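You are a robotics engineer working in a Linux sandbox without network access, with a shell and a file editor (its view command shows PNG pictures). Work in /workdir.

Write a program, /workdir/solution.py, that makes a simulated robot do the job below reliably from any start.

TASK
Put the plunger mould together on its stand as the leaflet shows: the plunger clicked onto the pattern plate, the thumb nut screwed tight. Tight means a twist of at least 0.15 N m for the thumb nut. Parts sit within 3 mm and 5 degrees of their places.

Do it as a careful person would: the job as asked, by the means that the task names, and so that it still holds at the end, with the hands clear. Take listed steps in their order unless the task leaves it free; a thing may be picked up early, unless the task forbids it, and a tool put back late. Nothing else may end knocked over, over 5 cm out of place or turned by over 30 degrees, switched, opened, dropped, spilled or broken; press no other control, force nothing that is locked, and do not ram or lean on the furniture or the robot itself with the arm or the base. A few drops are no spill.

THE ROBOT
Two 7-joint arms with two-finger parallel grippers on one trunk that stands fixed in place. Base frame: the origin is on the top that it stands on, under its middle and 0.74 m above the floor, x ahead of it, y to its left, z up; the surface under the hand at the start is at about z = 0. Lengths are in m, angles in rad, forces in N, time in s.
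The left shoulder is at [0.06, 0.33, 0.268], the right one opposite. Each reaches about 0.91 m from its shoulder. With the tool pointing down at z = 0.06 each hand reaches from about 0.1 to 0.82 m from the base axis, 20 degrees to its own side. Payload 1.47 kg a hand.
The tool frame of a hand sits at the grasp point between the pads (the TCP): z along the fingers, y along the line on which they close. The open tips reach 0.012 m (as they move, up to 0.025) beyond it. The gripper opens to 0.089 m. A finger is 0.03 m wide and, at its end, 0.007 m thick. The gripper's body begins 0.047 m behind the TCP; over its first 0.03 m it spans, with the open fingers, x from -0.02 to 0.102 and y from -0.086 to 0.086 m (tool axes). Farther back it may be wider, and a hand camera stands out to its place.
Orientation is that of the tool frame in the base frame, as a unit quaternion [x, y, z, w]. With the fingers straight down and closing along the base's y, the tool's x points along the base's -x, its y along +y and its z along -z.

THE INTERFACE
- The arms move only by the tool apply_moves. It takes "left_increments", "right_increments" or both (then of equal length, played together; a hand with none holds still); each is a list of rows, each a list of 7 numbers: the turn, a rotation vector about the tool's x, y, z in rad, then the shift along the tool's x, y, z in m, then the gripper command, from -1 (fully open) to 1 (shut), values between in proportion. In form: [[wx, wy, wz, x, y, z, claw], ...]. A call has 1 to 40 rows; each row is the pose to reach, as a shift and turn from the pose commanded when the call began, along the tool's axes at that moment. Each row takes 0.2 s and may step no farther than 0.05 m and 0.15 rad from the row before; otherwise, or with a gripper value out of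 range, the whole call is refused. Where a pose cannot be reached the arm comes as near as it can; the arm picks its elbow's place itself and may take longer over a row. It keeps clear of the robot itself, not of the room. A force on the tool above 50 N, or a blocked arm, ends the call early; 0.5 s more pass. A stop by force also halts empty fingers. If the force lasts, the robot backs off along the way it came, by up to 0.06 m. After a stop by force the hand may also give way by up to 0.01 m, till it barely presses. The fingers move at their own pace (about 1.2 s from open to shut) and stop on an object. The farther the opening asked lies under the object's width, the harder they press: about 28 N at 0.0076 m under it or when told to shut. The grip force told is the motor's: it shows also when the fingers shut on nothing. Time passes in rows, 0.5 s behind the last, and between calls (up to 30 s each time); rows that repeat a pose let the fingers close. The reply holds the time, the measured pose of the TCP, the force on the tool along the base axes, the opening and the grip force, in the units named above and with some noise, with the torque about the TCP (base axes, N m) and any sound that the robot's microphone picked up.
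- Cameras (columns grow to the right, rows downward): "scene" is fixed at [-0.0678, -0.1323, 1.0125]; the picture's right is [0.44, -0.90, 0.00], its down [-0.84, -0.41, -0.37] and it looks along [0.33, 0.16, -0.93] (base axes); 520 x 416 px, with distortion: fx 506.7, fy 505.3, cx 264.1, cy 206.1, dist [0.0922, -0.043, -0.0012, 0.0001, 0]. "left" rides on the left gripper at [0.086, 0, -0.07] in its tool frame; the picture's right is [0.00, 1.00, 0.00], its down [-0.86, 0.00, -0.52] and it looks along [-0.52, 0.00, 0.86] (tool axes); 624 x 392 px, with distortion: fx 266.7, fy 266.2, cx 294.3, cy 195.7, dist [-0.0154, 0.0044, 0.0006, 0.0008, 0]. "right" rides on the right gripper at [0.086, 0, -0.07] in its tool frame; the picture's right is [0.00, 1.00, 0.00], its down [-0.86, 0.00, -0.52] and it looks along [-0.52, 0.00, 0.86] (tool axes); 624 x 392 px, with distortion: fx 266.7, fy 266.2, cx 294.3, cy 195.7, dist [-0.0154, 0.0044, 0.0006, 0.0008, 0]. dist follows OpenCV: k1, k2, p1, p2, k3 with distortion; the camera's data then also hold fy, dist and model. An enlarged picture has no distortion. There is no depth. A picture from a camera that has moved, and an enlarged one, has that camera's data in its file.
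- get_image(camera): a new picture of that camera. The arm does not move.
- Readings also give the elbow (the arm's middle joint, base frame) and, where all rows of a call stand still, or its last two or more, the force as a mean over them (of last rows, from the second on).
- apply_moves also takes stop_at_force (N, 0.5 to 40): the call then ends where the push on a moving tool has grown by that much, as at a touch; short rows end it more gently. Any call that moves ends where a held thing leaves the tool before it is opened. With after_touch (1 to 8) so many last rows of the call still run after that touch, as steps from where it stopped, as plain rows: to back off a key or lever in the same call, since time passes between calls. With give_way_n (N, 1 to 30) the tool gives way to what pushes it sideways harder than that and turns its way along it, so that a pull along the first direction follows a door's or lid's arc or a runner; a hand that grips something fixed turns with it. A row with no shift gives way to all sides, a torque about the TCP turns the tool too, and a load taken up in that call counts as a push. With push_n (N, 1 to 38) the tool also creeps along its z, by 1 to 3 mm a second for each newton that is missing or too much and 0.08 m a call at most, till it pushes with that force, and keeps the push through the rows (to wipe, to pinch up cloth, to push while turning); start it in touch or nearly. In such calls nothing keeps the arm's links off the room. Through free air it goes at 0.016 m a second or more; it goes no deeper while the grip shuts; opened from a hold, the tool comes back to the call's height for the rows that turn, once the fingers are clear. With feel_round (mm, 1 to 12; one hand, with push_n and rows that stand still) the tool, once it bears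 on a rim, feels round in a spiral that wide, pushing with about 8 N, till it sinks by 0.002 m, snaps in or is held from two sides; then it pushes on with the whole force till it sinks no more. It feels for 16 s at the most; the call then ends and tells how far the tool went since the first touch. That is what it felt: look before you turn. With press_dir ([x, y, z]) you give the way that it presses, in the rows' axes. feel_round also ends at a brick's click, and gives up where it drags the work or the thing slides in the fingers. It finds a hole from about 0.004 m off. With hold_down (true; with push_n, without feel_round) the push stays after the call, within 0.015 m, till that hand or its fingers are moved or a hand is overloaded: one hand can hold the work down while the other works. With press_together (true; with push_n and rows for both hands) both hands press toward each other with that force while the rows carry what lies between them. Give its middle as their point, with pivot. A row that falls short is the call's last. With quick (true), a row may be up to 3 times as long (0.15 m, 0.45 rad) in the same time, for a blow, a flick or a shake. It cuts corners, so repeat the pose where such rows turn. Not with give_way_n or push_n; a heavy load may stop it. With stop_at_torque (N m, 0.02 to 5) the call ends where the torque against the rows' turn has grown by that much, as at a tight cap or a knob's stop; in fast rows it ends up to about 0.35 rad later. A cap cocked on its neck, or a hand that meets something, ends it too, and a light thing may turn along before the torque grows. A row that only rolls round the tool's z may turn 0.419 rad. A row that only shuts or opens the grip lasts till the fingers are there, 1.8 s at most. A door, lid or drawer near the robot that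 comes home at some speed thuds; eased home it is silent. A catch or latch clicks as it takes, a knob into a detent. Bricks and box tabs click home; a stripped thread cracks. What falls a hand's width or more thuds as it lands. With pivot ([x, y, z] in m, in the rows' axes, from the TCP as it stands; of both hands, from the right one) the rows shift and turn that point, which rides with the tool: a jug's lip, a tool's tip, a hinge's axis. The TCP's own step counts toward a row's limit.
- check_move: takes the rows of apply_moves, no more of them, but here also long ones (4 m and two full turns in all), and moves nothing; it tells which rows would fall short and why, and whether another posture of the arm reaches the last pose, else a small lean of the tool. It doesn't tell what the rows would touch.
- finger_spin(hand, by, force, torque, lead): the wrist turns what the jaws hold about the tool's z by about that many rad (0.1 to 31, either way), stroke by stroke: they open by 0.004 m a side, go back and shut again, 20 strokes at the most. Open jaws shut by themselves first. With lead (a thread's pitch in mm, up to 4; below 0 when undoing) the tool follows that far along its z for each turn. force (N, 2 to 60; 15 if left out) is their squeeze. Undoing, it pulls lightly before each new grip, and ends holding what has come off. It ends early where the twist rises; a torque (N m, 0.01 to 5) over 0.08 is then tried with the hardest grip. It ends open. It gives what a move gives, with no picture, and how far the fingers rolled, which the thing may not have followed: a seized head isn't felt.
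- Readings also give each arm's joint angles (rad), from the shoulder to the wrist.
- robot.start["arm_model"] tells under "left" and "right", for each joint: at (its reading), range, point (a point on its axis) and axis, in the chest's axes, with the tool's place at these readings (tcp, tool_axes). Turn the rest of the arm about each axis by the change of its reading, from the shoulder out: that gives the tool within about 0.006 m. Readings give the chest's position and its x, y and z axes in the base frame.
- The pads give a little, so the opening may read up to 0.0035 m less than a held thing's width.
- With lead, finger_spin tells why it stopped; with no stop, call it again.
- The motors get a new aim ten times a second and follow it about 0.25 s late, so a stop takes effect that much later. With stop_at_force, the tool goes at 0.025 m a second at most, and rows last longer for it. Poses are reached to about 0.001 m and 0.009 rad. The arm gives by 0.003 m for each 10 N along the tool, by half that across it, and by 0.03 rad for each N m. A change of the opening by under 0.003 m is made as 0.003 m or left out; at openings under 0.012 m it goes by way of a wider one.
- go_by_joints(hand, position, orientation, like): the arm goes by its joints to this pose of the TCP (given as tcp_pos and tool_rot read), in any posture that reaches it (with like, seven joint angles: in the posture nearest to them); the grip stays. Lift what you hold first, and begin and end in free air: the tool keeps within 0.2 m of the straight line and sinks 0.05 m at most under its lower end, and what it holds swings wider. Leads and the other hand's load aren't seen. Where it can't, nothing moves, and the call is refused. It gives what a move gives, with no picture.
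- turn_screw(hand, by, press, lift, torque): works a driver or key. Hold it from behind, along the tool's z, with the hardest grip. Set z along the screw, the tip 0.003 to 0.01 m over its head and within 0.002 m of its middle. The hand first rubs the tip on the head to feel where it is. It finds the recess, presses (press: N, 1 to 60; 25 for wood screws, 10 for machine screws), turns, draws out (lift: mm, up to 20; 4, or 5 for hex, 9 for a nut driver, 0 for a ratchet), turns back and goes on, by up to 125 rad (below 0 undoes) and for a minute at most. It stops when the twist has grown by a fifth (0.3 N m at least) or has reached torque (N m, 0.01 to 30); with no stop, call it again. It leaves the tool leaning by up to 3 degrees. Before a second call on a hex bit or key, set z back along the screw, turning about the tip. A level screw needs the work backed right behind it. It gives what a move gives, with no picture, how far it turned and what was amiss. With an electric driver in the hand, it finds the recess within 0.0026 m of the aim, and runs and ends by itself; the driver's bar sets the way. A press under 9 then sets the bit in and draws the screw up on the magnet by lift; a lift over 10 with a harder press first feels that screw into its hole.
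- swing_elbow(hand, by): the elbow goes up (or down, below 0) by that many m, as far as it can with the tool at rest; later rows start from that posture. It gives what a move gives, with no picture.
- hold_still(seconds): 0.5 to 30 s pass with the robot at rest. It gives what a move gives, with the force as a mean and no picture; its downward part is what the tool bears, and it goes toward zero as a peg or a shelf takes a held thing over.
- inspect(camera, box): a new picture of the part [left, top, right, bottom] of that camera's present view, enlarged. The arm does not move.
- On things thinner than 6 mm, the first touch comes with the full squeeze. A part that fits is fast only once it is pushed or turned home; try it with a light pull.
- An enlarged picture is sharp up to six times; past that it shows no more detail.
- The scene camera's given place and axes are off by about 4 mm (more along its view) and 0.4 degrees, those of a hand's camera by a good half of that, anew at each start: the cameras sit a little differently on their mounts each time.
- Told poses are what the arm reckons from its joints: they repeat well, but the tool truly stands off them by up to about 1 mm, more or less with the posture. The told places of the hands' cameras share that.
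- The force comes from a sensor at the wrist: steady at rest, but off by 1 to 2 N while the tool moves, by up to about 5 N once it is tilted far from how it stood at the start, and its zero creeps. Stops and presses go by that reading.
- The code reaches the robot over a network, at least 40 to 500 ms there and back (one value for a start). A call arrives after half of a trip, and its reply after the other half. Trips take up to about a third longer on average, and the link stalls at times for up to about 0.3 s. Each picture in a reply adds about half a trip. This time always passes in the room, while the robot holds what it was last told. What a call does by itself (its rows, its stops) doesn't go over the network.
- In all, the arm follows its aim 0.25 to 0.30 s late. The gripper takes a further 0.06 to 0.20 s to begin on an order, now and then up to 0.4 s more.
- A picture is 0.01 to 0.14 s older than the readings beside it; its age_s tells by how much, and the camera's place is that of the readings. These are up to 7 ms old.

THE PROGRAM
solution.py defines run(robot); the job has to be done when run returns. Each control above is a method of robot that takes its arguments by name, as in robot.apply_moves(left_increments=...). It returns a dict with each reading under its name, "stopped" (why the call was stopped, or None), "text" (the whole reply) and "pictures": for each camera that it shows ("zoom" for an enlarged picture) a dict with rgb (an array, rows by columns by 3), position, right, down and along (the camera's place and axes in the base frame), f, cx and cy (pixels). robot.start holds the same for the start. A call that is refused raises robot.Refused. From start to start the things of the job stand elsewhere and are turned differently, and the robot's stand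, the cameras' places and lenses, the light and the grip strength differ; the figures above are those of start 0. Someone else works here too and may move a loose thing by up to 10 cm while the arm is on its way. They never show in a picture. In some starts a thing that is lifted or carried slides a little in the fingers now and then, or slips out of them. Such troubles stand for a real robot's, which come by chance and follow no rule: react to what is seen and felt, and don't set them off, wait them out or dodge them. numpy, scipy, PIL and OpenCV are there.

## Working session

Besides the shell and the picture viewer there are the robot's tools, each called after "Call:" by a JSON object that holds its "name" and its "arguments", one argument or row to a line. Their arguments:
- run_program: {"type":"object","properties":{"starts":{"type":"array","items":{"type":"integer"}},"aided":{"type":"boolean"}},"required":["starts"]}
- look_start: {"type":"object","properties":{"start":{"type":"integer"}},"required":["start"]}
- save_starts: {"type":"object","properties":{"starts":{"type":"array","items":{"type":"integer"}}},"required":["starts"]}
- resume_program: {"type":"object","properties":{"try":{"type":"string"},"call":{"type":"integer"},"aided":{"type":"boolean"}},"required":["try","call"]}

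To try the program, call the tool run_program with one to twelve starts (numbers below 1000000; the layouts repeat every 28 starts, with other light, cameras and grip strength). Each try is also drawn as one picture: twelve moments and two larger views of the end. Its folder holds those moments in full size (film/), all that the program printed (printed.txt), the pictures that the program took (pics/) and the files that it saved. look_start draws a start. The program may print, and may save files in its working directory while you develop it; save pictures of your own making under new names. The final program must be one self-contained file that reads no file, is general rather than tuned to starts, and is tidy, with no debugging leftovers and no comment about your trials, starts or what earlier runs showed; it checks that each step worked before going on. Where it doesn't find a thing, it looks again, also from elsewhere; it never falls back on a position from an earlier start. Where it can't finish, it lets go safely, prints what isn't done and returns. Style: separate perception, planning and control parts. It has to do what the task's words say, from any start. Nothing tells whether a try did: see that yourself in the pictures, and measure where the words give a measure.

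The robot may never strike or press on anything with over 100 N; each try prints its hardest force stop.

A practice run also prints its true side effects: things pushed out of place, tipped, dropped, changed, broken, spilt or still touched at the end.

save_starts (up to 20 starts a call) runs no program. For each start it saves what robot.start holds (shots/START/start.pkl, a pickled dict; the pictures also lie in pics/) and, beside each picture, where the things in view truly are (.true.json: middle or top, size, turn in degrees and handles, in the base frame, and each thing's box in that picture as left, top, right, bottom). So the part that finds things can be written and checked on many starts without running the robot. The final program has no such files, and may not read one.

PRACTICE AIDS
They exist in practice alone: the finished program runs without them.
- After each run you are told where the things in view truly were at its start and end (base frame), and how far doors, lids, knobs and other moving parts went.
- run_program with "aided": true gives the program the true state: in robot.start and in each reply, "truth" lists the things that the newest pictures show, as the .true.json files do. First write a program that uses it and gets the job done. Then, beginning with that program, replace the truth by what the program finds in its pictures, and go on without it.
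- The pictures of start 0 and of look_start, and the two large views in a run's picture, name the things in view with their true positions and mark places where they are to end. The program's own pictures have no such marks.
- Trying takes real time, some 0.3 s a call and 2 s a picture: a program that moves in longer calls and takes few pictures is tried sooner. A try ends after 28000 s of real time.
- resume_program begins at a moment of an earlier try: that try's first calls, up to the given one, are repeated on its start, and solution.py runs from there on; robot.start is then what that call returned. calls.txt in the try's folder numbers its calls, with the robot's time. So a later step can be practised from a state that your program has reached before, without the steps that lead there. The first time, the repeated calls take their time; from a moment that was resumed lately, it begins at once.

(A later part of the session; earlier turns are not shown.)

```bash
cd /workdir; sed -n 1,330p src/40_sites.py
```

```text
@dataclass(frozen=True)
class Grip:
    """A way to take a part between the pads, which close across its axis."""
    slant: float        # degrees between the fingers and its axis; below 0 the camera is toward its top
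    height: float       # the point on its axis that the pads take
    width: float
    cost: float = 0.0
    lengthwise: bool = False    # a bar is taken by its length, not by its width
    by_ends: bool = False       # the pads close along its axis instead
    turning: bool = False       # the fingertips stay short, to clear the table when it has been turned over
    along: float = 0.0          # how far the pads stay back from its middle
    spare: float = 0.016        # how much wider than it the fingers open

    @property
    def opening(self):
        return min(self.width + self.spare, FULL_GAP)

    def lean(self, tilt):
        """How far from straight down the fingers point when the part has a tilt."""
        return wrap(np.radians(abs(self.slant)) - tilt)

    def tool_in_part(self, part):
        """The tool's pose in the part's frame, with the fingers' lower corner just off the table."""
        tilt, lean = part.rest, self.lean(part.rest)
        room = place_of(part.kind.resting((0, 0), 0, tilt))[2] + self.height * np.cos(tilt) - 0.002
        sine, cosine = max(abs(np.sin(lean)), 1e-6), max(np.cos(lean), 0.1)
        if self.turning:
            across = np.clip((room - 0.005 * cosine) / sine, 0.0045, 0.0245)
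        else:
            across = np.clip(room / 2 / sine, 0.0045, 0.015)
        inset = min((room - across * sine) / cosine, 0.005 if self.turning else 0.014)
        flip = 1 if self.slant >= 0 else -1
        pads = shift([-flip * np.sign(lean) * (0.015 - across), 0, inset - finger_reach(self.width)])
        back = -np.copysign(self.along, lean + 1e-6) * np.array([np.cos(tilt), 0, np.sin(tilt)])
        return (shift(Z * self.height) @ turn(Z * np.pi / 2 * self.lengthwise)
                @ turn(X * np.pi / 2 * self.by_ends) @ shift(back)
                @ turn(Y * (np.pi - np.radians(abs(self.slant)))) @ turn(Z * np.pi * (flip < 0)) @ pads)

    def load(self, part):
        """The part in the tool frame, when taken as it rests."""
        return Thing(part.kind, inverse(self.tool_in_part(part)))


def grips(height, width, *slants, cost=0.0, **details):
    """Grips at the slants to either side, dearer in the order given."""
    return tuple(Grip(side * slant, height, width, cost + 0.8 * rank, **details)
                 for rank, slant in enumerate(slants) for side in ((1, -1) if slant % 180 else (1,)))


def turning_grips(height, width, tilt=0, **details):
    """Grips that turn a low part by a right angle to a tilt (degrees); with its camera under it a hand leans less."""
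    return tuple(Grip(np.sign(lean) * tilt + lean, height, width, 2.0, turning=True, **details)
                 for lean in (-55, -61, 35, 29))


def end_grips(kind):
    """Grips by the two ends of a round part that lies on its side."""
    ends = functools.partial(grips, kind.height / 2, kind.height, by_ends=True, spare=0.012)
    return ends(90, 70, 110, cost=4.0) + ends(65, 115, cost=7.0, along=0.4 * kind.radius + 0.003)


def fallen_grips(kind, low, high, width):
    """Grips for a flat round part that lies on its rim or upside down, at two heights near its faces."""
    middle = (low + high) / 2
    return (turning_grips(high, width) + turning_grips(low, width, 90) + end_grips(kind)
            + grips(middle, width, 90, 180, cost=1.0) + grips(middle, width, 70, 110, 160, cost=2.5, spare=0.008)
            + grips(middle, width, 180, 165, 150, cost=3.0, along=0.006, spare=0.008))


# The grips that put a part on the mould, and further ones that only move it or stand it up.
FITTING_GRIPS = {
    PLATE: grips(0.008, 0.047, 0, 12, 22),
    PLUNGER: grips(0.06, 0.010, 0),
    BARREL: (Grip(30, 0.056, 0.055), Grip(-30, 0.056, 0.055, 1.5)),
    SPRING: grips(0.036, 0.0156, 0, 15, 30),
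    COLLAR: grips(0.007, 0.024, 0, 12, 22),
    HANDLE: grips(0.009, 0.022, 0),
    NUT: grips(0.014, 0.0265, 0)}
CRAMPED = {"cost": 2.5, "spare": 0.008}
MOVING_GRIPS = {
    STAND: grips(0.038, 0.045, 0, 20, 40),
    PLATE: (grips(0.008, 0.047, 32, 42)
            + grips(0.008, 0.047, 25, cost=2.0, along=0.007)
            + grips(0.008, 0.047, 0, 15, along=0.007, **CRAMPED)
            + fallen_grips(PLATE, 0.004, 0.008, 0.047)),
    PLUNGER: (grips(0.05, 0.010, 47, 65, 80, 102, 125)
              + grips(0.072, 0.010, 58, cost=1.0)
              + grips(0.072, 0.010, 80, 102, 125, 145, **CRAMPED)
              + grips(0.035, 0.010, 25, 60, 102, 125, **CRAMPED)
              + grips(0.006, 0.0465, 102, 125, 145, 75, cost=4.0, spare=0.01)),
    BARREL: (grips(0.056, 0.055, 0)
             + grips(0.045, 0.055, 45, 65)
             + grips(0.03, 0.055, 90, 115, 135, cost=1.0)
             + grips(0.012, 0.055, 180, 150, 110, 80, **CRAMPED)
             + grips(0.054, 0.055, 15, 45, 70, 100, **CRAMPED)
             + end_grips(BARREL)),
    SPRING: (grips(0.03, 0.0156, 45, 65)
             + grips(0.03, 0.0156, 35, 55, 90, **CRAMPED)
             + grips(0.04, 0.0156, 35, 60, 90, **CRAMPED)
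             + end_grips(SPRING)),
    COLLAR: (grips(0.007, 0.024, 32, 42)
             + grips(0.007, 0.024, 25, cost=2.0, along=0.006)
             + grips(0.007, 0.024, 0, 15, along=0.006, **CRAMPED)
             + turning_grips(0.008, 0.024)
             + grips(0.005, 0.024, 90, 70, **CRAMPED)
             + end_grips(COLLAR)),
    HANDLE: (grips(0.009, 0.022, 15, 30)
             + grips(0.009, 0.022, 0, 20, 40, cost=0.5, along=0.028)
             + grips(0.008, 0.079, 10, 22, 36, 90, 70, cost=1.0, lengthwise=True)
             + turning_grips(0.009, 0.079, lengthwise=True)
             + grips(0.007, 0.014, 90, 65, cost=3.0, lengthwise=True, by_ends=True, along=0.026)),
    NUT: (grips(0.012, 0.0265, 15, 30, 42)
          + grips(0.012, 0.0265, 32, cost=2.0, along=0.009)
          + grips(0.012, 0.0265, 0, 15, along=0.006, **CRAMPED)
          + fallen_grips(NUT, 0.008, 0.014, 0.0265))}
GRIPS = {kind: FITTING_GRIPS.get(kind, ()) + further for kind, further in MOVING_GRIPS.items()}
YAWS = np.radians(np.arange(0, 360, 15))
MAX_FALL = 0.014        # of a part that cannot be lowered all the way to the table
NUDGE = 0.035           # how far the stand may be set aside
NUT_OPENING, HANDLE_OPENING = 0.042, 0.04
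STROKE = np.pi / 2      # how far the wrist rolls at a time for the nut, and at most to match the handle to its square
ROLLING = tuple(turn(Z * STROKE * k / 4) for k in range(1, 5))
SWING = 0.235           # turns the handle from the end of its play on the square to a little past the middle


def turns_of(part):
    """The part in each yaw that looks the same."""
    count = 24 if not part.kind.has_heading(part.rest) else 2 if part.kind.reversible else 1
    return [Thing(part.kind, turned_about(part.frame, Z * 2 * np.pi * k / count, part.middle)) for k in range(count)]


def layings(kind, spot, tilt):
    """The ways, other than its turns, in which a part can rest at a spot with a tilt."""
    count = 1 if not kind.has_heading(tilt) else 4 if kind.reversible else 8
    return [Thing(kind, kind.resting(spot, k * np.pi / 4, tilt)) for k in range(count)]


def next_tilt(part):
    """The next way of resting on a part's way to standing upright."""
    return LYING if part.rest > 0.75 * np.pi else UPRIGHT


def looking_at(tool, point, sight):
    """The tool's pose, shifted so that the point lies at sight in its frame."""
    return pose(tool[:3, :3], point - tool[:3, :3] @ sight)


def placing(load, goal, tool):
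    """The tool's pose that has the load, given in its frame, at the goal. A round load's yaw is left as in tool."""
    if load.kind.sides:
        return goal.frame @ inverse(load.frame)
    tool = turn(np.cross(axis_of(tool @ load.frame), axis_of(goal.frame))) @ tool
    return shift(goal.middle - load.moved(tool).middle) @ tool


def corners_of(thing):
    return np.concatenate(thing.pieces())


def fingertips(tool, gap):
    """The height of the fingers' lowest corner."""
    return carry(tool, [(x * 0.015, y * gap / 2, finger_reach(gap)) for x, y in SQUARE])[:, 2].min()


def line_to_part(part, tool, gap, lift):
    """The poses to look at a part from, to hover over it and to take it, with the fingers off the table.

    Over a part on the table, a hand that leans hovers a little back from it.
    """
    tool = shift(Z * max(0.001 - fingertips(tool, gap), 0)) @ tool
    corners = corners_of(part)
    back = axis_of(tool) * (-0.018, -0.018, 0) * (corners[:, 2].min() < 0.01)
    nearest = ((corners - part.middle) @ axis_of(tool)).min()
    look = looking_at(tool, part.middle, np.array([0.005, 0, 0.07 - nearest]))
    look[2, 3] = max(look[2, 3], tool[2, 3] + lift + 0.02)
    return np.array([look, shift(Z * lift + back) @ tool, tool])


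def fall_of(load, part, tool):
    """How far a load falls to where it is to rest, when the tool lets go of it."""
    return load.moved(tool).middle[2] - part.middle[2]


def can_set_down(part, grip, tilt):
    """Whether a part that is taken with a grip can be set down with a tilt, where there is room all round."""
    load, there = grip.load(part), Thing(part.kind, part.kind.resting((0, 0), 0, tilt))
    tool, body = line_to_part(there, there.frame @ inverse(load.frame), grip.width, 0)[-1], np.array(HAND_BODY)
    return (abs(grip.lean(tilt)) < 1.3 and fall_of(load, there, tool) < MAX_FALL
            and np.min(carry(tool, body[:, :3])[:, 2] - body[:, 3]) > 0.006)


def line_to_seat(part, tool, top, gap):
    """The poses to look past the load at the mould's top from, to hover over it and to let go of the part."""
    load = carry(inverse(tool), corners_of(part)) - place_of(CAMERA)
    depth = load[:, 2].max() + 0.04
    sight = place_of(CAMERA) + (max(np.max(load[:, 0] / load[:, 2]) * depth + 0.03, -0.05), 0, depth)
    seat = place_of(part.frame)[2]
    rise = max(top[2] + 0.012 - seat, max(top[2], seat + part.kind.height) + 0.016 - fingertips(tool, gap))
    return np.array([looking_at(tool, top, sight), shift(Z * rise) @ tool, tool])


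def line_to_handle(handle, slant):
    """The poses in which a hand comes up to the handle's end from the side, and holds it clear of the nut."""
    lean = np.radians(abs(slant))
    corner = np.array([-0.016, 0, HANDLE.height - 0.001 - 0.014 / np.tan(lean)])
    flip = 1 if slant > 0 else -1
    tool = (handle.frame @ shift(corner) @ turn(Y * (np.pi - lean)) @ turn(Z * np.pi * (flip < 0))
            @ shift([flip * 0.015, 0, -finger_reach(0.022)]))
    back = handle.frame[:3, 0] * -1
    return np.array([shift(0.065 * back + 0.015 * Z) @ tool, shift(0.03 * back) @ tool, tool])


@dataclass(frozen=True, eq=False)
class Site:
    """A line of tool poses to a part, the first to look from and the last to act at, and the postures along it."""
    hand: str
    part: Thing
    poses: np.ndarray
    postures: np.ndarray
    cost: float


def follow_lines(lines, travel_room, leg_rooms, now, then):
    """The ways in which an arm can follow lines of poses (n, 3, 4, 4): (index of the line, postures, cost).

    Each of the two legs has its room. Then the tool goes through further poses, given in its frame at the end.
    """
    chain = travel_room.chain
    index, joints = chain.postures(lines[:, 0])
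    keep = chain.slack(joints) > 0.06
    if keep.any():
        keep[keep] = travel_room.travel_gap(joints[keep]) > 0
    index, trail = index[keep], joints[keep][:, None]
    cost = 0.15 * joint_distance(trail[:, 0], now)
    worst = np.ones((3, len(index)))
    stops = [(room, lines[:, leg] + share * (lines[:, leg + 1] - lines[:, leg]))
             for leg, room in enumerate(leg_rooms) for share in (1 / 3, 2 / 3, 1)]
    stops += [(leg_rooms[-1], lines[:, -1] @ further) for further in then]
    for room, targets in stops:
        if not len(index):
            return []
        joints, reached = chain.solve(targets[index], trail[:, -1], rounds=5)
        things, top, rest = room.gaps(joints)
        slack, stride = chain.slack(joints), joint_distance(joints, trail[:, -1])
        keep = reached & (things > 0) & (top > -0.002) & (rest > 0) & (slack > 0.02) & (stride < 0.45)
        worst = np.minimum(worst, [things / 0.012, rest / 0.05, slack / 0.6])[:, keep]
        trail = np.concatenate([trail, joints[:, None]], 1)[keep]
        index, cost = index[keep], (cost + 2 * stride ** 2)[keep]
    cramped = 3 * ((1 - worst) ** 2).sum(0) + 3 * (worst[2] < 0.16)
    awkward_wrist = 0.15 * np.abs(trail[:, -1, 4]) + 0.3 * (np.abs(trail[:, -1, 5]) < 0.25)
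    return list(zip(index, trail, cost + cramped + awkward_wrist))


@dataclass(eq=False)
class Body:
    """An arm as it stands."""
    chain: Chain
    joints: np.ndarray
    gap: float
    load: Thing = None      # in the tool frame

    def balls(self, joints=None, fingers=True):
        """Balls (x, y, z, radius) that fill it, as it stands or in all the given postures."""
        tool_balls = [HAND_BODY] + [finger_balls(self.gap)] * fingers + ([balls_of(self.load)] if self.load else [])
        postures = np.atleast_2d(self.joints if joints is None else joints)
        centres, radii = self.chain.balls(postures, np.vstack(tool_balls))
        return np.c_[centres.reshape(-1, 3), np.tile(radii, len(centres))]

    def berth(self, joints=None, hand=0.02, fingers=True):
        """Its balls, grown by what the other arm has to keep away from its links and from its hand."""
        postures = np.atleast_2d(self.joints if joints is None else joints)
        balls = self.balls(postures, fingers).reshape(len(postures), -1, 4)
        links = np.where(self.chain.ball_links < 3, 0.042, 0.03)
        balls[..., 3] += np.r_[links, np.full(balls.shape[1] - len(links), hand)]
        return balls.reshape(-1, 4)


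@dataclass(eq=False)
class World:
    """What stands where: the loose things, and the stand with the parts put on it so far; both by their kind."""
    table: Table
    loose: dict
    mould: dict

    def things(self):
        return [*self.loose.values(), *self.mould.values()]

    def top(self):
        """The highest point on the mould's axis."""
        highest = max(self.mould.values(), key=lambda part: part.top[2])
        return highest.top

    def shift_mould(self, by, but=None):
        self.mould = {kind: part if kind is but else part.moved(shift(by)) for kind, part in self.mould.items()}

    def off_centre(self):
        """How far the parts stand aside of the stand's axis."""
        return (self.top() - self.mould[STAND].top) * (1, 1, 0)

    def is_over_mould(self, part):
        return bool(self.mould) and part.frame[2, 3] > 0.01 and norm((part.middle - self.top())[:2]) < 0.02

    def lift(self, part):
        """How far a part has to go straight up to be free."""
        return max(0.04, self.top()[2] + 0.015 - part.frame[2, 3]) if self.is_over_mould(part) else 0.04

    def seated(self, kind, yaw=0.0):
        """A part where it belongs."""
        return Thing(kind, shift([*self.top()[:2], SEAT[kind]]) @ turn(Z * yaw))


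@dataclass(frozen=True)
class Transfer:
    """One hand takes a part at one site and leaves it at another: on the mould, or on the table for now."""
    grip: Grip
    pick: Site
    drop: Site
    final: bool

    @property
    def cost(self):
        return self.grip.cost + self.pick.cost + self.drop.cost


def other(hand):
    return HANDS[hand == HANDS[0]]
```

```bash
cd /workdir; sed -n 330,643p src/40_sites.py; cat src/00_head.py
```

```text
def cheapest(options):
    return min(options, key=lambda option: option.cost, default=None)


class Planner:
    """Chooses hands, grips, sites and paths."""
    EASY = 6.0      # a transfer that costs no more is taken without looking for a way by the table

    def __init__(self, bodies, world):
        self.bodies, self.world = bodies, world
        self.resting = {hand: resting_postures(body.chain) for hand, body in bodies.items()}
        self.random = np.random.default_rng(0)
        self.parking = {hand: self.parking_places(hand) for hand in HANDS}
        self.failed = []        # sites at which something went wrong

    # ---- Paths ----

    def room(self, hand, other_arm=None):
        """The room of an arm as it is, beside the other arm as that is or beside the given balls."""
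        body = self.bodies[hand]
        other_arm = self.bodies[other(hand)].berth() if other_arm is None else other_arm
        return Room(body.chain, self.world.table, self.world.things(), body.gap, body.load, other_arm)

    def path(self, hand, goal, barred=()):
        """Postures that lead an arm to a goal, past the other arm and not by the barred legs; or None."""
        return find_path(self.room(hand), self.bodies[hand].joints, goal, self.resting[hand], barred, self.random)

    def parking_places(self, hand):
        """The postures in which an idle arm can wait, in no order."""
        options = np.array([np.r_[joints[:6], roll] for joints in self.resting[hand] for roll in (-1.6, 1.6)])
        return self.random.permutation(options[self.room(hand, NO_BALLS).travel_gap(options) > 0])

    def leaves_room(self, site):
        """Whether the other arm has several places to wait in while one works at a site."""
        idle, parking, places = self.bodies[other(site.hand)], self.parking[other(site.hand)], 0
        busy = self.bodies[site.hand].berth(site.postures[::3])
        for postures in (parking[i:i + 30] for i in range(0, len(parking), 30)):
            balls = idle.balls(postures).reshape(len(postures), -1, 4)
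            places += np.sum(gaps_between(balls[..., :3], balls[0, :, 3], busy) > 0.015)
            if places > 3:
                return True
        return False

    def retreats(self, hand, postures):
        """Postures in which an arm is out of the way of the other arm's postures, the nearest first."""
        body, busy = self.bodies[hand], self.bodies[other(hand)]
        if gaps_between(body.balls()[None, :, :3], body.balls()[:, 3], busy.balls(postures))[0] > 0.07:
            yield body.joints
        options = np.vstack([body.joints, self.parking[hand]])
        gap = self.room(hand, busy.berth(postures)).travel_gap(options)
        gap = np.where(self.room(hand).travel_gap(options) > 0, gap, -1)
        cost = joint_distance(options, body.joints) - 40 * np.minimum(gap, 0.06)
        order = [i for i in np.argsort(cost) if gap[i] > 0]
        yield from options[order[:9:3] + order[9::max(len(order) // 3, 1)]]

    def lookouts(self, hand, spot):
        """High postures over the table, about a spot first, in which the wrist can roll all the way round."""
        places = place_of(self.bodies[hand].chain.tool(self.resting[hand]))
        over = (places[:, 2] > 0.3) & (self.world.table.beyond(places) < -0.03)
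        order = np.argsort(norm(places[over] - spot - self.random.normal(0, 0.1, 3)))
        return (joints for joints in self.resting[hand][over][order] if self.can_roll(hand, joints))

    def can_roll(self, hand, joints):
        rolled = np.array([np.r_[joints[:6], roll] for roll in np.linspace(-3, 3, 13)])
        return self.room(hand).travel_gap(rolled).min() > 0

    def is_clear(self, hand):
        """Whether a hand is clear of the table and its things."""
        things, top, _ = self.room(hand).gaps(self.bodies[hand].joints[None])
        return things[0] > 0.008 and top[0] > 0.02

    # ---- Sites ----

    def sites(self, hand, parts, lines, gap, touched, load=None, then=(), partner=None, squeeze=False):
        """The sites at which a hand can work along one of the lines to the parts, the easiest first.

        The partner is the other arm, if that works right beside it; else the first site leaves that arm room to wait.
        """
        def room(without, carried, other_arm, tight):
            things = [thing for thing in self.world.things() if thing.kind not in without]
            return Room(self.bodies[hand].chain, self.world.table, things, gap, carried, other_arm, tight)

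        wide, narrow = (partner.berth(), partner.berth(hand=0.008, fingers=False)) if partner else (NO_BALLS, NO_BALLS)
        legs = [room(touched, carried, narrow, squeeze) for carried in (load, None)]
        travel = room([parts[0].kind], None if squeeze else load, wide, False)
        ways = follow_lines(np.array(lines), travel, legs, self.bodies[hand].joints, then)
        failed = [site.postures[-1] for site in self.failed if site.hand == hand]
        sites = []
        for i, trail, cost in ways:
            failures = sum(joint_distance(trail, joints).min() < 0.3 for joints in failed)
            sites.append(Site(hand, parts[i], lines[i], trail, cost + 2.5 * failures))
        sites.sort(key=lambda site: site.cost)
        return sites if partner else list(itertools.dropwhile(lambda site: not self.leaves_room(site), sites))

    def part_sites(self, hand, parts, load, grip, squeeze=False):
        """Where a hand has one of the parts in its fingers as the load: to take it from there, or to put it there."""
        touched = (load.kind, *self.world.mould) if self.world.is_over_mould(parts[0]) else (load.kind,)
        lines = [line_to_part(part, part.frame @ inverse(load.frame), grip.width, self.world.lift(part))
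                 for part in parts]
        fall = fall_of(load, parts[0], lines[0][-1])
        sites = self.sites(hand, parts, lines, grip.opening, touched, load, squeeze=squeeze) if fall < MAX_FALL else []
        return [replace(site, cost=site.cost + 300 * fall) for site in sites]

    def picks(self, part, ways=None, squeeze=False):
        """The best (grip, site) for each way (hand, grip), or each given one, to take a part; the easiest first."""
        ways = itertools.product(HANDS, GRIPS[part.kind]) if ways is None else ways
        found = [(grip, site) for hand, grip in ways if abs(grip.lean(part.rest)) < 1.1
                 for site in self.part_sites(hand, turns_of(part), grip.load(part), grip, squeeze)[:1]]
        return sorted(found, key=lambda pick: pick[0].cost + pick[1].cost)

    def seats(self, kind):
        """The best site for each way (hand, grip) that can put a part on the mould."""
        found, parts = {}, [self.world.seated(kind, yaw) for yaw in YAWS]
        then = ROLLING if kind in (HANDLE, NUT) else ()
        for hand, grip in itertools.product(HANDS, FITTING_GRIPS[kind]):
            load = grip.load(parts[0])
            lines = [line_to_seat(part, part.frame @ inverse(load.frame), self.world.top(), grip.opening)
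                     for part in parts]
            for site in self.sites(hand, parts, lines, grip.opening, (kind, *self.world.mould), load, then)[:1]:
                found[hand, grip] = site
        return found

    def viewpoint(self, kind):
        """A site from which a hand sees a part on the mould, however high it hangs there."""
        picks = self.picks(Thing(kind, shift(self.world.top())))
        if not picks:
            raise Trouble("no hand can look at the mould")
        return picks[0]

    def close_look(self, part):
        """A site from which a hand sees a loose part from close by."""
        others = [thing for thing in self.world.things() if thing.kind is not part.kind]
        tools = [turn(Z * yaw) @ turn(Y * (np.pi + lean)) for yaw in YAWS[::2] for lean in (-0.1, -0.4, 0.15)]
        for share, distance in itertools.product((0.9, 0.5), (0.08, 0.12, 0.17)):
            looks = [looking_at(tool, part.middle, Z * (part.kind.height / 2 + distance)) for tool in tools]
            lines = [[look] * 3 for look in looks
                     if unobstructed(corners_of(part), place_of(look @ CAMERA), others).mean() > share]
            sites = [site for hand in HANDS if lines
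                     for site in self.sites(hand, [part] * len(lines), lines, FULL_GAP, ())]
            if sites:
                return cheapest(sites)
        raise Trouble(f"no hand can look at the {part.kind.name}")

    # ---- Moving parts ----

    def free_spots(self, part, tilt, hands):
        """Places on the table with room for a part, the nearest and handiest for the hands first."""
        kind, table = part.kind, self.world.table
        spots = np.array([(x, y, 0) for x in np.arange(0.0, 0.62, 0.02) for y in np.arange(-0.6, 0.6, 0.02)])
        posts = np.array([post for thing in self.world.things() if thing.kind is not kind for post in posts_of(thing)]
                         + [(0, 0, 0.1, 1)] + [(*body.chain.foot[:2], 0.12, 1) for body in self.bodies.values()])
        to_posts = norm(spots[:, None, :2] - posts[:, :2]) - posts[:, 2] - 0.3 * np.minimum(posts[:, 3], 0.1)
        room = np.min([to_posts.min(1), table.easel_distance(spots) - 0.04, -table.beyond(spots) - 0.08], 0)
        room -= norm(corners_of(Thing(kind, kind.resting((0, 0), 0, tilt)))[:, :2]).max()
        unhandy = sum((norm(spots - self.bodies[hand].chain.foot) - 0.36) ** 2 for hand in hands)
        cost = 10 * unhandy - 6 * np.minimum(room, 0.07) + 0.5 * norm(spots - part.middle)
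        chosen = []
        for i in np.argsort(cost):
            if room[i] > 0.012 and all(norm(spots[i] - spot) > 0.07 for spot in chosen):
                chosen.append(spots[i])
        return chosen[:10]

    def relay(self, part, picks, tilt, hands, onward_cost):
        """The best (cost, way) to put a part down elsewhere with a tilt, counting the cost of going on from there."""
        best, picks = (np.inf, None), [(grip, pick) for grip, pick in picks if can_set_down(part, grip, tilt)][:6]
        for rank, spot in enumerate(self.free_spots(part, tilt, hands) if picks else ()):
            for there in layings(part.kind, spot, tilt):
                if best[1] and (rank > 3 or best[0] < 2 * self.EASY):
                    return best
                way = cheapest(Transfer(grip, pick, drop, False) for grip, pick in picks
                               for drop in self.part_sites(pick.hand, turns_of(there), grip.load(part), grip)[:1])
                if way:
                    best = min(best, (way.cost + onward_cost(there), way), key=lambda found: found[0])
        return best

    def transfer(self, part):
        """The next move that brings a part nearer to the mould.

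        That is onto the mould if a hand can do that easily; else nearer to upright, to where the next move is easy;
        else to such a place as it rests now; else it is a neighbour's move out of the way.
        """
        kind = part.kind
        seats = self.seats(kind)
        if not seats:
            raise Trouble(f"no hand can bring the {kind.name} to the mould")

        def fitting(thing):
            return cheapest(Transfer(grip, pick, seats[pick.hand, grip], True)
                            for grip, pick in self.picks(thing, seats))

        def onward_cost(thing):
            if thing.rest == UPRIGHT:
                return getattr(fitting(thing), "cost", np.inf)
            usable = [grip for grip in GRIPS[kind] if can_set_down(thing, grip, next_tilt(thing))]
            ways = itertools.product(HANDS, usable)
            return min((grip.cost + pick.cost for grip, pick in self.picks(thing, ways)), default=np.inf)

        def by_table(picks):
            fitter, _ = min(seats, key=lambda way: seats[way].cost + way[1].cost)
            hands = [fitter] + [pick.hand for _, pick in picks[:1]]
            cost, move = self.relay(part, picks, next_tilt(part), hands, onward_cost)
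            if direct and direct.cost < cost + 2:
                return direct
            return move if move or part.rest == UPRIGHT else self.relay(part, picks, part.rest, hands, onward_cost)[1]

        direct = fitting(part) if part.rest == UPRIGHT else None
        if direct and direct.cost < self.EASY:
            return direct
        move = by_table(self.picks(part)) or self.clearing(part) or by_table(self.picks(part, squeeze=True))
        if not move:
            raise Trouble(f"no hand can take the {kind.name}")
        return move

    def clearing(self, part):
        """A move that takes another part away from one that it hems in, or None."""
        def distance(thing):
            return norm(thing.middle - part.middle)

        trial = Planner(self.bodies, replace(self.world, loose=dict(self.world.loose)))
        for thing in sorted(self.world.loose.values(), key=distance):
            if thing.kind in PARTS and 0 < distance(thing) < 0.2:
                del trial.world.loose[thing.kind]
                if trial.picks(part):
                    return self.relay(thing, self.picks(thing), thing.rest, HANDS,
                                      lambda there: 0 if distance(there) > distance(thing) + 0.07 else np.inf)[1]
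        return None

    def aside(self, hand, grip):
        """A site at which a hand can put its load down."""
        body = self.bodies[hand]
        kind, held = body.load.kind, body.load.moved(body.chain.tool(body.joints))
        for tilt in sorted(kind.tilts + kind.falls, key=lambda rest: abs(rest - held.tilt)):
            for spot in self.free_spots(held, tilt, [hand]):
                parts = [part for there in layings(kind, spot, tilt) for part in turns_of(there)]
                if sites := self.part_sites(hand, parts, body.load, grip):
                    return sites[0]
        raise Trouble(f"there is no room to put the {kind.name} down")

    # ---- Screwing ----

    def tightening(self, handle_yaw):
        """The sites at which one hand holds the handle and the other turns the nut; the handle may turn for them."""
        grip = FITTING_GRIPS[NUT][0]
        nuts = turns_of(self.world.seated(NUT))
        lines = [line_to_part(nut, nut.frame @ grip.tool_in_part(nut), grip.width, 0.03) for nut in nuts]
        handles = [self.world.seated(HANDLE, handle_yaw + yaw) for yaw in YAWS]

        def twists(hand, partner=None):
            return self.sites(hand, nuts, lines, grip.opening, self.world.mould, then=ROLLING, partner=partner)

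        def holdings(hand, slant):
            approaches = [line_to_handle(handle, slant) for handle in handles]
            swung = inverse(approaches[0][-1]) @ turned_about(approaches[0][-1], Z * SWING, self.world.top())
            return self.sites(hand, handles, approaches, HANDLE_OPENING, self.world.mould, then=[swung])[:12]

        holds = [replace(site, cost=site.cost + dear + 0.3 * (abs(wrap(site.part.yaw - handle_yaw, np.pi)) > 0.01))
                 for hand in HANDS if twists(other(hand))
                 for slant, dear in ((90, 0.1), (75, 0), (60, 0.3), (-90, 1)) for site in holdings(hand, slant)]
        best_cost, best, tried = np.inf, None, []
        for hold in sorted(holds, key=lambda site: site.cost):
            if hold.cost > best_cost - 1 or len(tried) > (15 if best else 60):
                break
            if any(hold.hand == site.hand and joint_distance(hold.postures[-1], site.postures[-1]) < 0.35
                   for site in tried):
                continue
            tried.append(hold)
            holder = replace(self.bodies[hold.hand], joints=hold.postures[-2:], gap=0.03, load=None)
            for twist in twists(other(hold.hand), holder)[:1]:
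                if hold.cost + twist.cost < best_cost:
                    best_cost, best = hold.cost + twist.cost, (hold, twist)
        if best is None:
            raise Trouble("the two hands cannot reach the handle and the nut together")
        return best

    # ---- The stand's place ----

    def workload(self, stand):
        """How hard it is to build the mould on a stand that stands so."""
        fixed = {kind: thing for kind, thing in self.world.loose.items() if kind not in PARTS}
        trial, cost = Planner(self.bodies, World(self.world.table, fixed, {STAND: stand})), 0.0
        for kind in PARTS:
            cost += min((site.cost for site in trial.seats(kind).values()), default=np.inf)
            if cost == np.inf:
                return cost
            trial.world.mould[kind] = trial.world.seated(kind)
        try:
            return cost + sum(site.cost for site in trial.tightening(0.0))
        except Trouble:
            return np.inf

    def stand_shift(self, way_back):
        """The (grip, site, shift) to set the empty stand a little aside, if that makes the work much easier.

        If the work cannot be done anywhere near, a stand that someone else has moved goes the way back.
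        """
        stand = self.world.mould[STAND]
        least, best = self.workload(stand) - 2.0, None
        if least < 1.8 * self.EASY:
            return None
        posts = np.array([post for thing in self.world.loose.values() for post in posts_of(thing)] + [(0, 0, 0.06, 1)]
                         + [(*body.chain.foot[:2], 0.07, 1) for body in self.bodies.values()])
        picks = [(grip, site) for hand in HANDS for grip in GRIPS[STAND]
                 for site in self.part_sites(hand, turns_of(stand), grip.load(stand), grip)[:40:4]]
        for by in [NUDGE * heading(bearing) for bearing in YAWS[::2]] + [way_back]:
            if by is None or (by is way_back and best):
                break
            way = stand.middle[:2] + np.linspace(by[:2], 0, int(norm(by) / 0.02) + 1, endpoint=False)
            room = np.min(norm(way[:, None] - posts[:, :2]) - posts[:, 2]) - STAND.radius
            cost = self.workload(stand.moved(shift(by))) + 60 * max(0.03 - room, 0) if room > 0.005 else np.inf
            for grip, site in sorted(picks, key=lambda pick: pick[0].cost + pick[1].cost):
                if cost < least and self.part_sites(site.hand, [site.part.moved(shift(by))], grip.load(stand), grip):
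                    least, best = cost, (grip, site, by)
        return best
"""Put the plunger mould together on its stand with a two-armed robot.

The file has five parts: geometry, what is known of the things, perception
(pictures to poses), planning (poses to postures and paths) and control (the
robot's calls). The job at the end ties them together.
"""
import functools
import itertools
from dataclasses import dataclass, replace

import cv2
import numpy as np
from scipy.sparse.csgraph import dijkstra
from scipy.spatial.transform import Rotation

HANDS = ("left", "right")
X, Y, Z = np.eye(3)


class Trouble(Exception):
    """A step did not work out; it may be tried again."""


class Refusal(Trouble):
    """The robot refused a call, and nothing moved."""


class Bump(Trouble):
    """An arm ran into something."""


# =============================================================================
# Geometry: poses are 4 x 4 matrices, alone or in stacks
# =============================================================================

def norm(v):
    return np.linalg.norm(v, axis=-1)


def unit(v):
    return v / np.maximum(norm(v), 1e-12)[..., None]


def wrap(angle, period=2 * np.pi):
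    return (angle + period / 2) % period - period / 2


def heading(angle):
    return np.array([np.cos(angle), np.sin(angle), 0.0])


def pose(rotation=np.eye(3), position=(0, 0, 0)):
    matrix = np.eye(4)
    matrix[:3, :3], matrix[:3, 3] = rotation, position
    return matrix


def shift(vector):
    return pose(position=vector)


def turn(vector):
    return pose(Rotation.from_rotvec(vector).as_matrix())


def turned_about(frame, vector, point):
    """The pose after a turn about an axis through a point, both in the base frame."""
    return shift(point) @ turn(vector) @ shift(-np.asarray(point)) @ frame


def inverse(frame):
    return np.linalg.inv(frame)


def carry(frame, points):
    """Points given in a frame, expressed in the frame's parent."""
    return np.asarray(points) @ np.swapaxes(frame[..., :3, :3], -1, -2) + frame[..., None, :3, 3]


def place_of(frame):
    return frame[..., :3, 3]


def axis_of(frame):
    return frame[..., :3, 2]


def rotation_vector(frame):
    return Rotation.from_matrix(frame[..., :3, :3]).as_rotvec()


def angle_between(a, b):
    return np.arccos(np.clip(np.sum(unit(a) * unit(b), -1), -1, 1))
```

```bash
cd /workdir; cat hooks.py; awk '$2>480 && $2<720' runs/059_start225/calls.txt | tr '\n' ';' | cut -c1-5000
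```

```text
import pickle, time, traceback
np.set_printoptions(precision=1, suppress=True, linewidth=200)
NAMES={STAND:'mould stand',PLATE:'pattern plate',PLUNGER:'plunger',BARREL:'mould barrel',SPRING:'coil spring',COLLAR:'spring collar',HANDLE:'cross handle',NUT:'thumb nut',BLOCK:'peg block',TUB:'sealed corn starch tub'}
DEV={'truth':{},'t':0,'n':0,'rec':[],'log':[],'job':None}
def log(*a):
    DEV['log'].append(f"[{DEV['n']} {DEV['t']:.0f}] "+' '.join(map(str,a)))
def say(*a):
    log(*a); print(DEV['log'][-1])
_call=Rig.call
def call(self,control,**kw):
    DEV['n']+=1
    try: r=_call(self,control,**kw)
    except Trouble as e:
        log('REFUSED',control,e,*([kw['hand'],[round(float(x),3) for x in self.arms[kw['hand']].body.joints],[round(x,3) for x in kw['like']],[round(float(x),3) for x in self.arms[other(kw['hand'])].body.joints]] if 'like' in kw else []))
        DEV['refused']=DEV.get('refused',0)+1; raise
    DEV['t']=r.get('t',DEV['t'])
    if 'truth' in r and control in('inspect','get_image'): DEV['truth']={t['name']:t for t in r['truth']}; DEV.setdefault('alltruth',{}).update(DEV['truth'])
    if control not in('inspect','get_image','hold_still'):
        h=kw.get('hand') or ('left' if 'left_increments' in kw else 'right'); a=self.arms[h]
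        extra=[l for l in r['text'].split('\n') if l and not l.startswith(('t:','left_','right_','chest ','head pan','left joints allow','right joints allow','stops so','hardest'))]
        o={k:v for k,v in kw.items() if k in('stop_at_force','push_n','feel_round','stop_at_torque')}
        log(h[0],control[:5],len(kw.get(h+'_increments',[])),o or '','p',a.tool[:3,3]*1000,'F',a.force,'T',(a.torque*100).round(),'g',round(a.body.gap*1000,1),
            *([f"dq {np.abs(a.body.joints-kw['like']).max():.2f}"] if 'like' in kw else []),*[e[:150] for e in extra],
            *(['Q',[round(float(x),3) for x in a.body.joints],[round(float(x),3) for x in kw.get('like',[])],[round(float(x),3) for x in self.arms[other(h)].body.joints]] if 'blocked' in r['text'] or 'short' in r['text'] else []))
    return r
Rig.call=call
def plain(t): return (t.kind.name,t.frame) if t.kind.name!='finger' else ('finger',t.frame)
def spy(name):
    f=globals()[name]
    def g(picture,part,*a,**k):
        a+=tuple(k.values()); DEV['share']=None; out=f(picture,part,*a)
        ps=part if isinstance(part,list) else [part]
        DEV['rec'].append(dict(fn=name,n=DEV['n'],rgb=picture.rgb,position=picture.position,axes=picture.axes,focal=picture.focal,centre=picture.centre,
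            parts=[plain(p) for p in ps],args=[[plain(t) for t in x] if isinstance(x,list) else x for x in a],truth=DEV['truth'],islist=isinstance(part,list)))
        m=f"{name[8:]} {ps[-1].kind.name} share {DEV['share']:.2f}"
        if isinstance(out,Thing):
            m+=f" moved {(out.middle-part.middle)*1000} tilt {np.degrees(out.tilt):.1f}"
            t=DEV['truth'].get(NAMES.get(out.kind))
            if out.kind is SHANK and 'plunger' in DEV['truth']: m+=f" yawerr {wrap(np.degrees(out.yaw)-DEV['truth']['plunger']['yaw'],90):.0f}"
            if t: m+=f" err {(out.middle-t['centre'])*1000} truetilt {t['tilt']}"+(f" yawerr {wrap(np.degrees(out.yaw)-t['yaw'],180):.0f}" if out.kind.sides else '')
        elif out is not None:
            m+=f" moved {out*1000}"; t=DEV['truth'].get(NAMES.get(ps[-1].kind))
            if t: m+=f" err {(ps[-1].middle+out-t['centre'])*1000}"
        else: m+=' NONE'
        log(m); return out
    globals()[name]=g
_measure=measure
def measure(*a):
    r=_measure(*a); DEV['share']=r[1]; return r
for n in [n for n in list(globals()) if n.startswith('measure_')]: spy(n)
_transfer=Planner.transfer
def transfer(self,part):
    t=_transfer(self,part); log('PLAN',t.pick.part.kind.name,round(np.degrees(t.pick.part.rest)),t.pick.hand,str(t.grip.slant)+'e'*t.grip.by_ends+'t'*t.grip.turning,f'{t.pick.cost:.1f} {t.drop.cost:.1f}','final' if t.final else t.drop.part.middle*1000); return t
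Planner.transfer=transfer
_tight=Planner.tightening
def tightening(self,y):
    h,t=_tight(self,y); log('PLAN hold',h.hand,f'{np.degrees(angle_between(axis_of(h.poses[-1]),-Z)):.0f} {h.cost:.1f} {t.cost:.1f} yaw {np.degrees(y):.0f} to {np.degrees(h.part.yaw):.0f}'); return h,t
Planner.tightening=tightening
_cs=colour_share
def colour_share(p,b,part):
    v=_cs(p,b,part); log('colour',part.kind.name,f'{v:.2f}'); return v
_wl=Planner.workload
def workload(self,st):
    n=len(DEV['log']); v=_wl(self,st); del DEV['log'][n:]; log('workload',st.middle*1000,f'{v:.1f}'); return v
Planner.workload=workload
_ts=Job.take_stock
_vo=Job.views_of
def views_of(arm,shots):
    vs=_vo(arm,shots)
    for v,(d,t,b) in zip(vs,shots): v.raw=({**d,'rgb':cv2.imencode('.png',d['rgb'])[1]},t@arm.mount,arm.balance,b)
    return vs
Job.views_of=staticmethod(views_of)
def take_stock(self,views):
    w=self.world
    if w.mould: DEV.setdefault('stock',[]).append(dict(n=DEV['n'],views=[v.raw for v in views],table=(w.table.edges,w.table.easel),loose=[plain(t) for t in w.loose.values()],mould=[plain(t) for t in w.mould.values()],truth=dict(DEV.get('alltruth',{}))))
    _ts(self,views); log('EDGES',[(round(np.degrees(np.arctan2(n[1],n[0])),1),round(d,3),bool(w)) for n,d,w in w.table.edges]); T=DEV.get('alltruth',{}); m='STOCK'
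    for k,n in NAMES.items():
        t={**self.world.loose,**self.world.mould}.get(k)
        if n in T and k is not BLOCK and (k in self.world.loose or k is STAND or t is None):
            e=norm(t.middle-T[n]['centre'])*1000 if t else 999
            if e>6: m+=f" {k.name}: err {e:.0f} true {np.array(T[n]['centre'])*1000} tilt {T[n]['tilt']};"
    log(m)
Job.take_stock=take_stock
_init=Trouble.__init__
def init(self,*a): _init(self,*a); log('TROUBLE',*a)
Trouble.__init__=init
_run=run
def run(robot):
    try: _run(robot)
    except Exception: say(traceback.format_exc()[-500:])
    finally:
        print('refused',DEV.get('refused',0),'calls',DEV['n'],'t',DEV['t'],'cpu',round(time.process_time()))
        open('log.txt','w').write('\n'.join(DEV['log'])+'\n')
        for r in DEV['rec']: r['rgb']=cv2.imencode('.png',r['rgb'])[1]
        pickle.dump(DEV['rec'],open('rec.pkl','wb')); pickle.dump(DEV.get('stock',[]),open('stock.pkl','wb'))
_tg=Job.tighten
def tighten(self):
    _tg(self); T=DEV['truth']
    if all(k in T for k in('plunger','cross handle','thumb nut')): print('FINAL yaw',wrap(T['plunger']['yaw']-T['cross handle']['yaw'],90),'nut z',T['thumb nut']['foot_top_z'][0],'last T',[l.split('T [')[1].split(']')[0].split()[-1] for l in DEV['log'] if ' apply 1 ' in l and float(l.split(' g ')[1].split()[0])<30][-5:])
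Job.tighten=tighten
259 480.3 s hold_still;260 480.5 s inspect;261 482.7 s apply_moves;262 484.0 s apply_moves;263 486.9 s go_by_joints;264 489.4 s go_by_joints;265 492.8 s go_by_joints;266 494.4 s go_by_joints;267 495.8 s go_by_joints;268 498.4 s go_by_joints;269 500.9 s go_by_joints;270 502.4 s apply_moves;271 503.4 s go_by_joints;272 503.6 s get_image;273 506.3 s go_by_joints;274 506.5 s get_image;275 509.2 s go_by_joints;276 509.4 s get_image;277 512.1 s go_by_joints;278 512.3 s get_image;279 513.6 s go_by_joints;280 513.7 s get_image;281 516.5 s go_by_joints;282 516.6 s get_image;283 519.4 s go_by_joints;284 519.5 s get_image;285 521.4 s go_by_joints;286 523.2 s go_by_joints;287 523.3 s get_image;288 536.6 s go_by_joints;289 538.1 s apply_moves;290 539.9 s go_by_joints;291 541.6 s go_by_joints;292 542.7 s go_by_joints;293 543.9 s hold_still;294 544.0 s inspect;295 546.4 s apply_moves;296 547.7 s apply_moves;297 549.8 s go_by_joints;298 551.4 s go_by_joints;299 553.1 s go_by_joints;300 554.6 s go_by_joints;301 557.9 s go_by_joints;302 559.9 s go_by_joints;303 562.0 s go_by_joints;304 563.4 s go_by_joints;305 564.9 s apply_moves;306 565.9 s go_by_joints;307 566.0 s get_image;308 568.8 s go_by_joints;309 568.9 s get_image;310 571.7 s go_by_joints;311 571.8 s get_image;312 574.6 s go_by_joints;313 574.8 s get_image;314 576.0 s go_by_joints;315 576.2 s get_image;316 578.9 s go_by_joints;317 579.0 s get_image;318 581.8 s go_by_joints;319 582.0 s get_image;320 584.7 s go_by_joints;321 584.9 s get_image;322 597.2 s go_by_joints;323 599.4 s go_by_joints;324 600.9 s go_by_joints;325 602.6 s apply_moves;326 605.3 s go_by_joints;327 607.0 s go_by_joints;328 608.8 s go_by_joints;329 610.2 s go_by_joints;330 611.4 s hold_still;331 611.5 s inspect;332 614.0 s apply_moves;333 615.3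 s apply_moves;334 617.7 s go_by_joints;335 620.1 s go_by_joints;336 621.7 s go_by_joints;337 624.3 s go_by_joints;338 625.9 s go_by_joints;339 627.0 s go_by_joints;340 628.6 s go_by_joints;341 631.3 s go_by_joints;342 633.9 s go_by_joints;343 635.6 s apply_moves;344 636.5 s go_by_joints;345 636.7 s get_image;346 639.4 s go_by_joints;347 639.6 s get_image;348 642.3 s go_by_joints;349 642.5 s get_image;350 645.3 s go_by_joints;351 645.4 s get_image;352 646.7 s go_by_joints;353 646.9 s get_image;354 649.6 s go_by_joints;355 649.8 s get_image;356 652.5 s go_by_joints;357 652.6 s get_image;358 654.5 s go_by_joints;359 656.3 s go_by_joints;360 656.4 s get_image;361 668.3 s apply_moves;362 670.3 s go_by_joints;363 672.3 s go_by_joints;364 673.4 s go_by_joints;365 674.6 s hold_still;366 674.7 s inspect;367 676.8 s apply_moves;368 677.9 s apply_moves;369 679.7 s go_by_joints;370 681.1 s go_by_joints;371 682.6 s go_by_joints;372 684.0 s go_by_joints;373 685.5 s go_by_joints;374 694.0 s go_by_joints;375 694.1 s get_image;376 696.9 s go_by_joints;377 697.0 s get_image;378 699.8 s go_by_joints;379 700.0 s get_image;380 702.7 s go_by_joints;381 702.9 s get_image;382 714.9 s go_by_joints;383 716.4 s go_by_joints;384 718.1 s go_by_joints;385 719.7 s go_by_joints;
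```

Call:
{"name": "save_starts", "arguments": {
  "starts": [225]
}}

```text
shots/225: start.pkl, pics/000_scene.true.json, pics/000_right.true.json, pics/000_left.true.json
```

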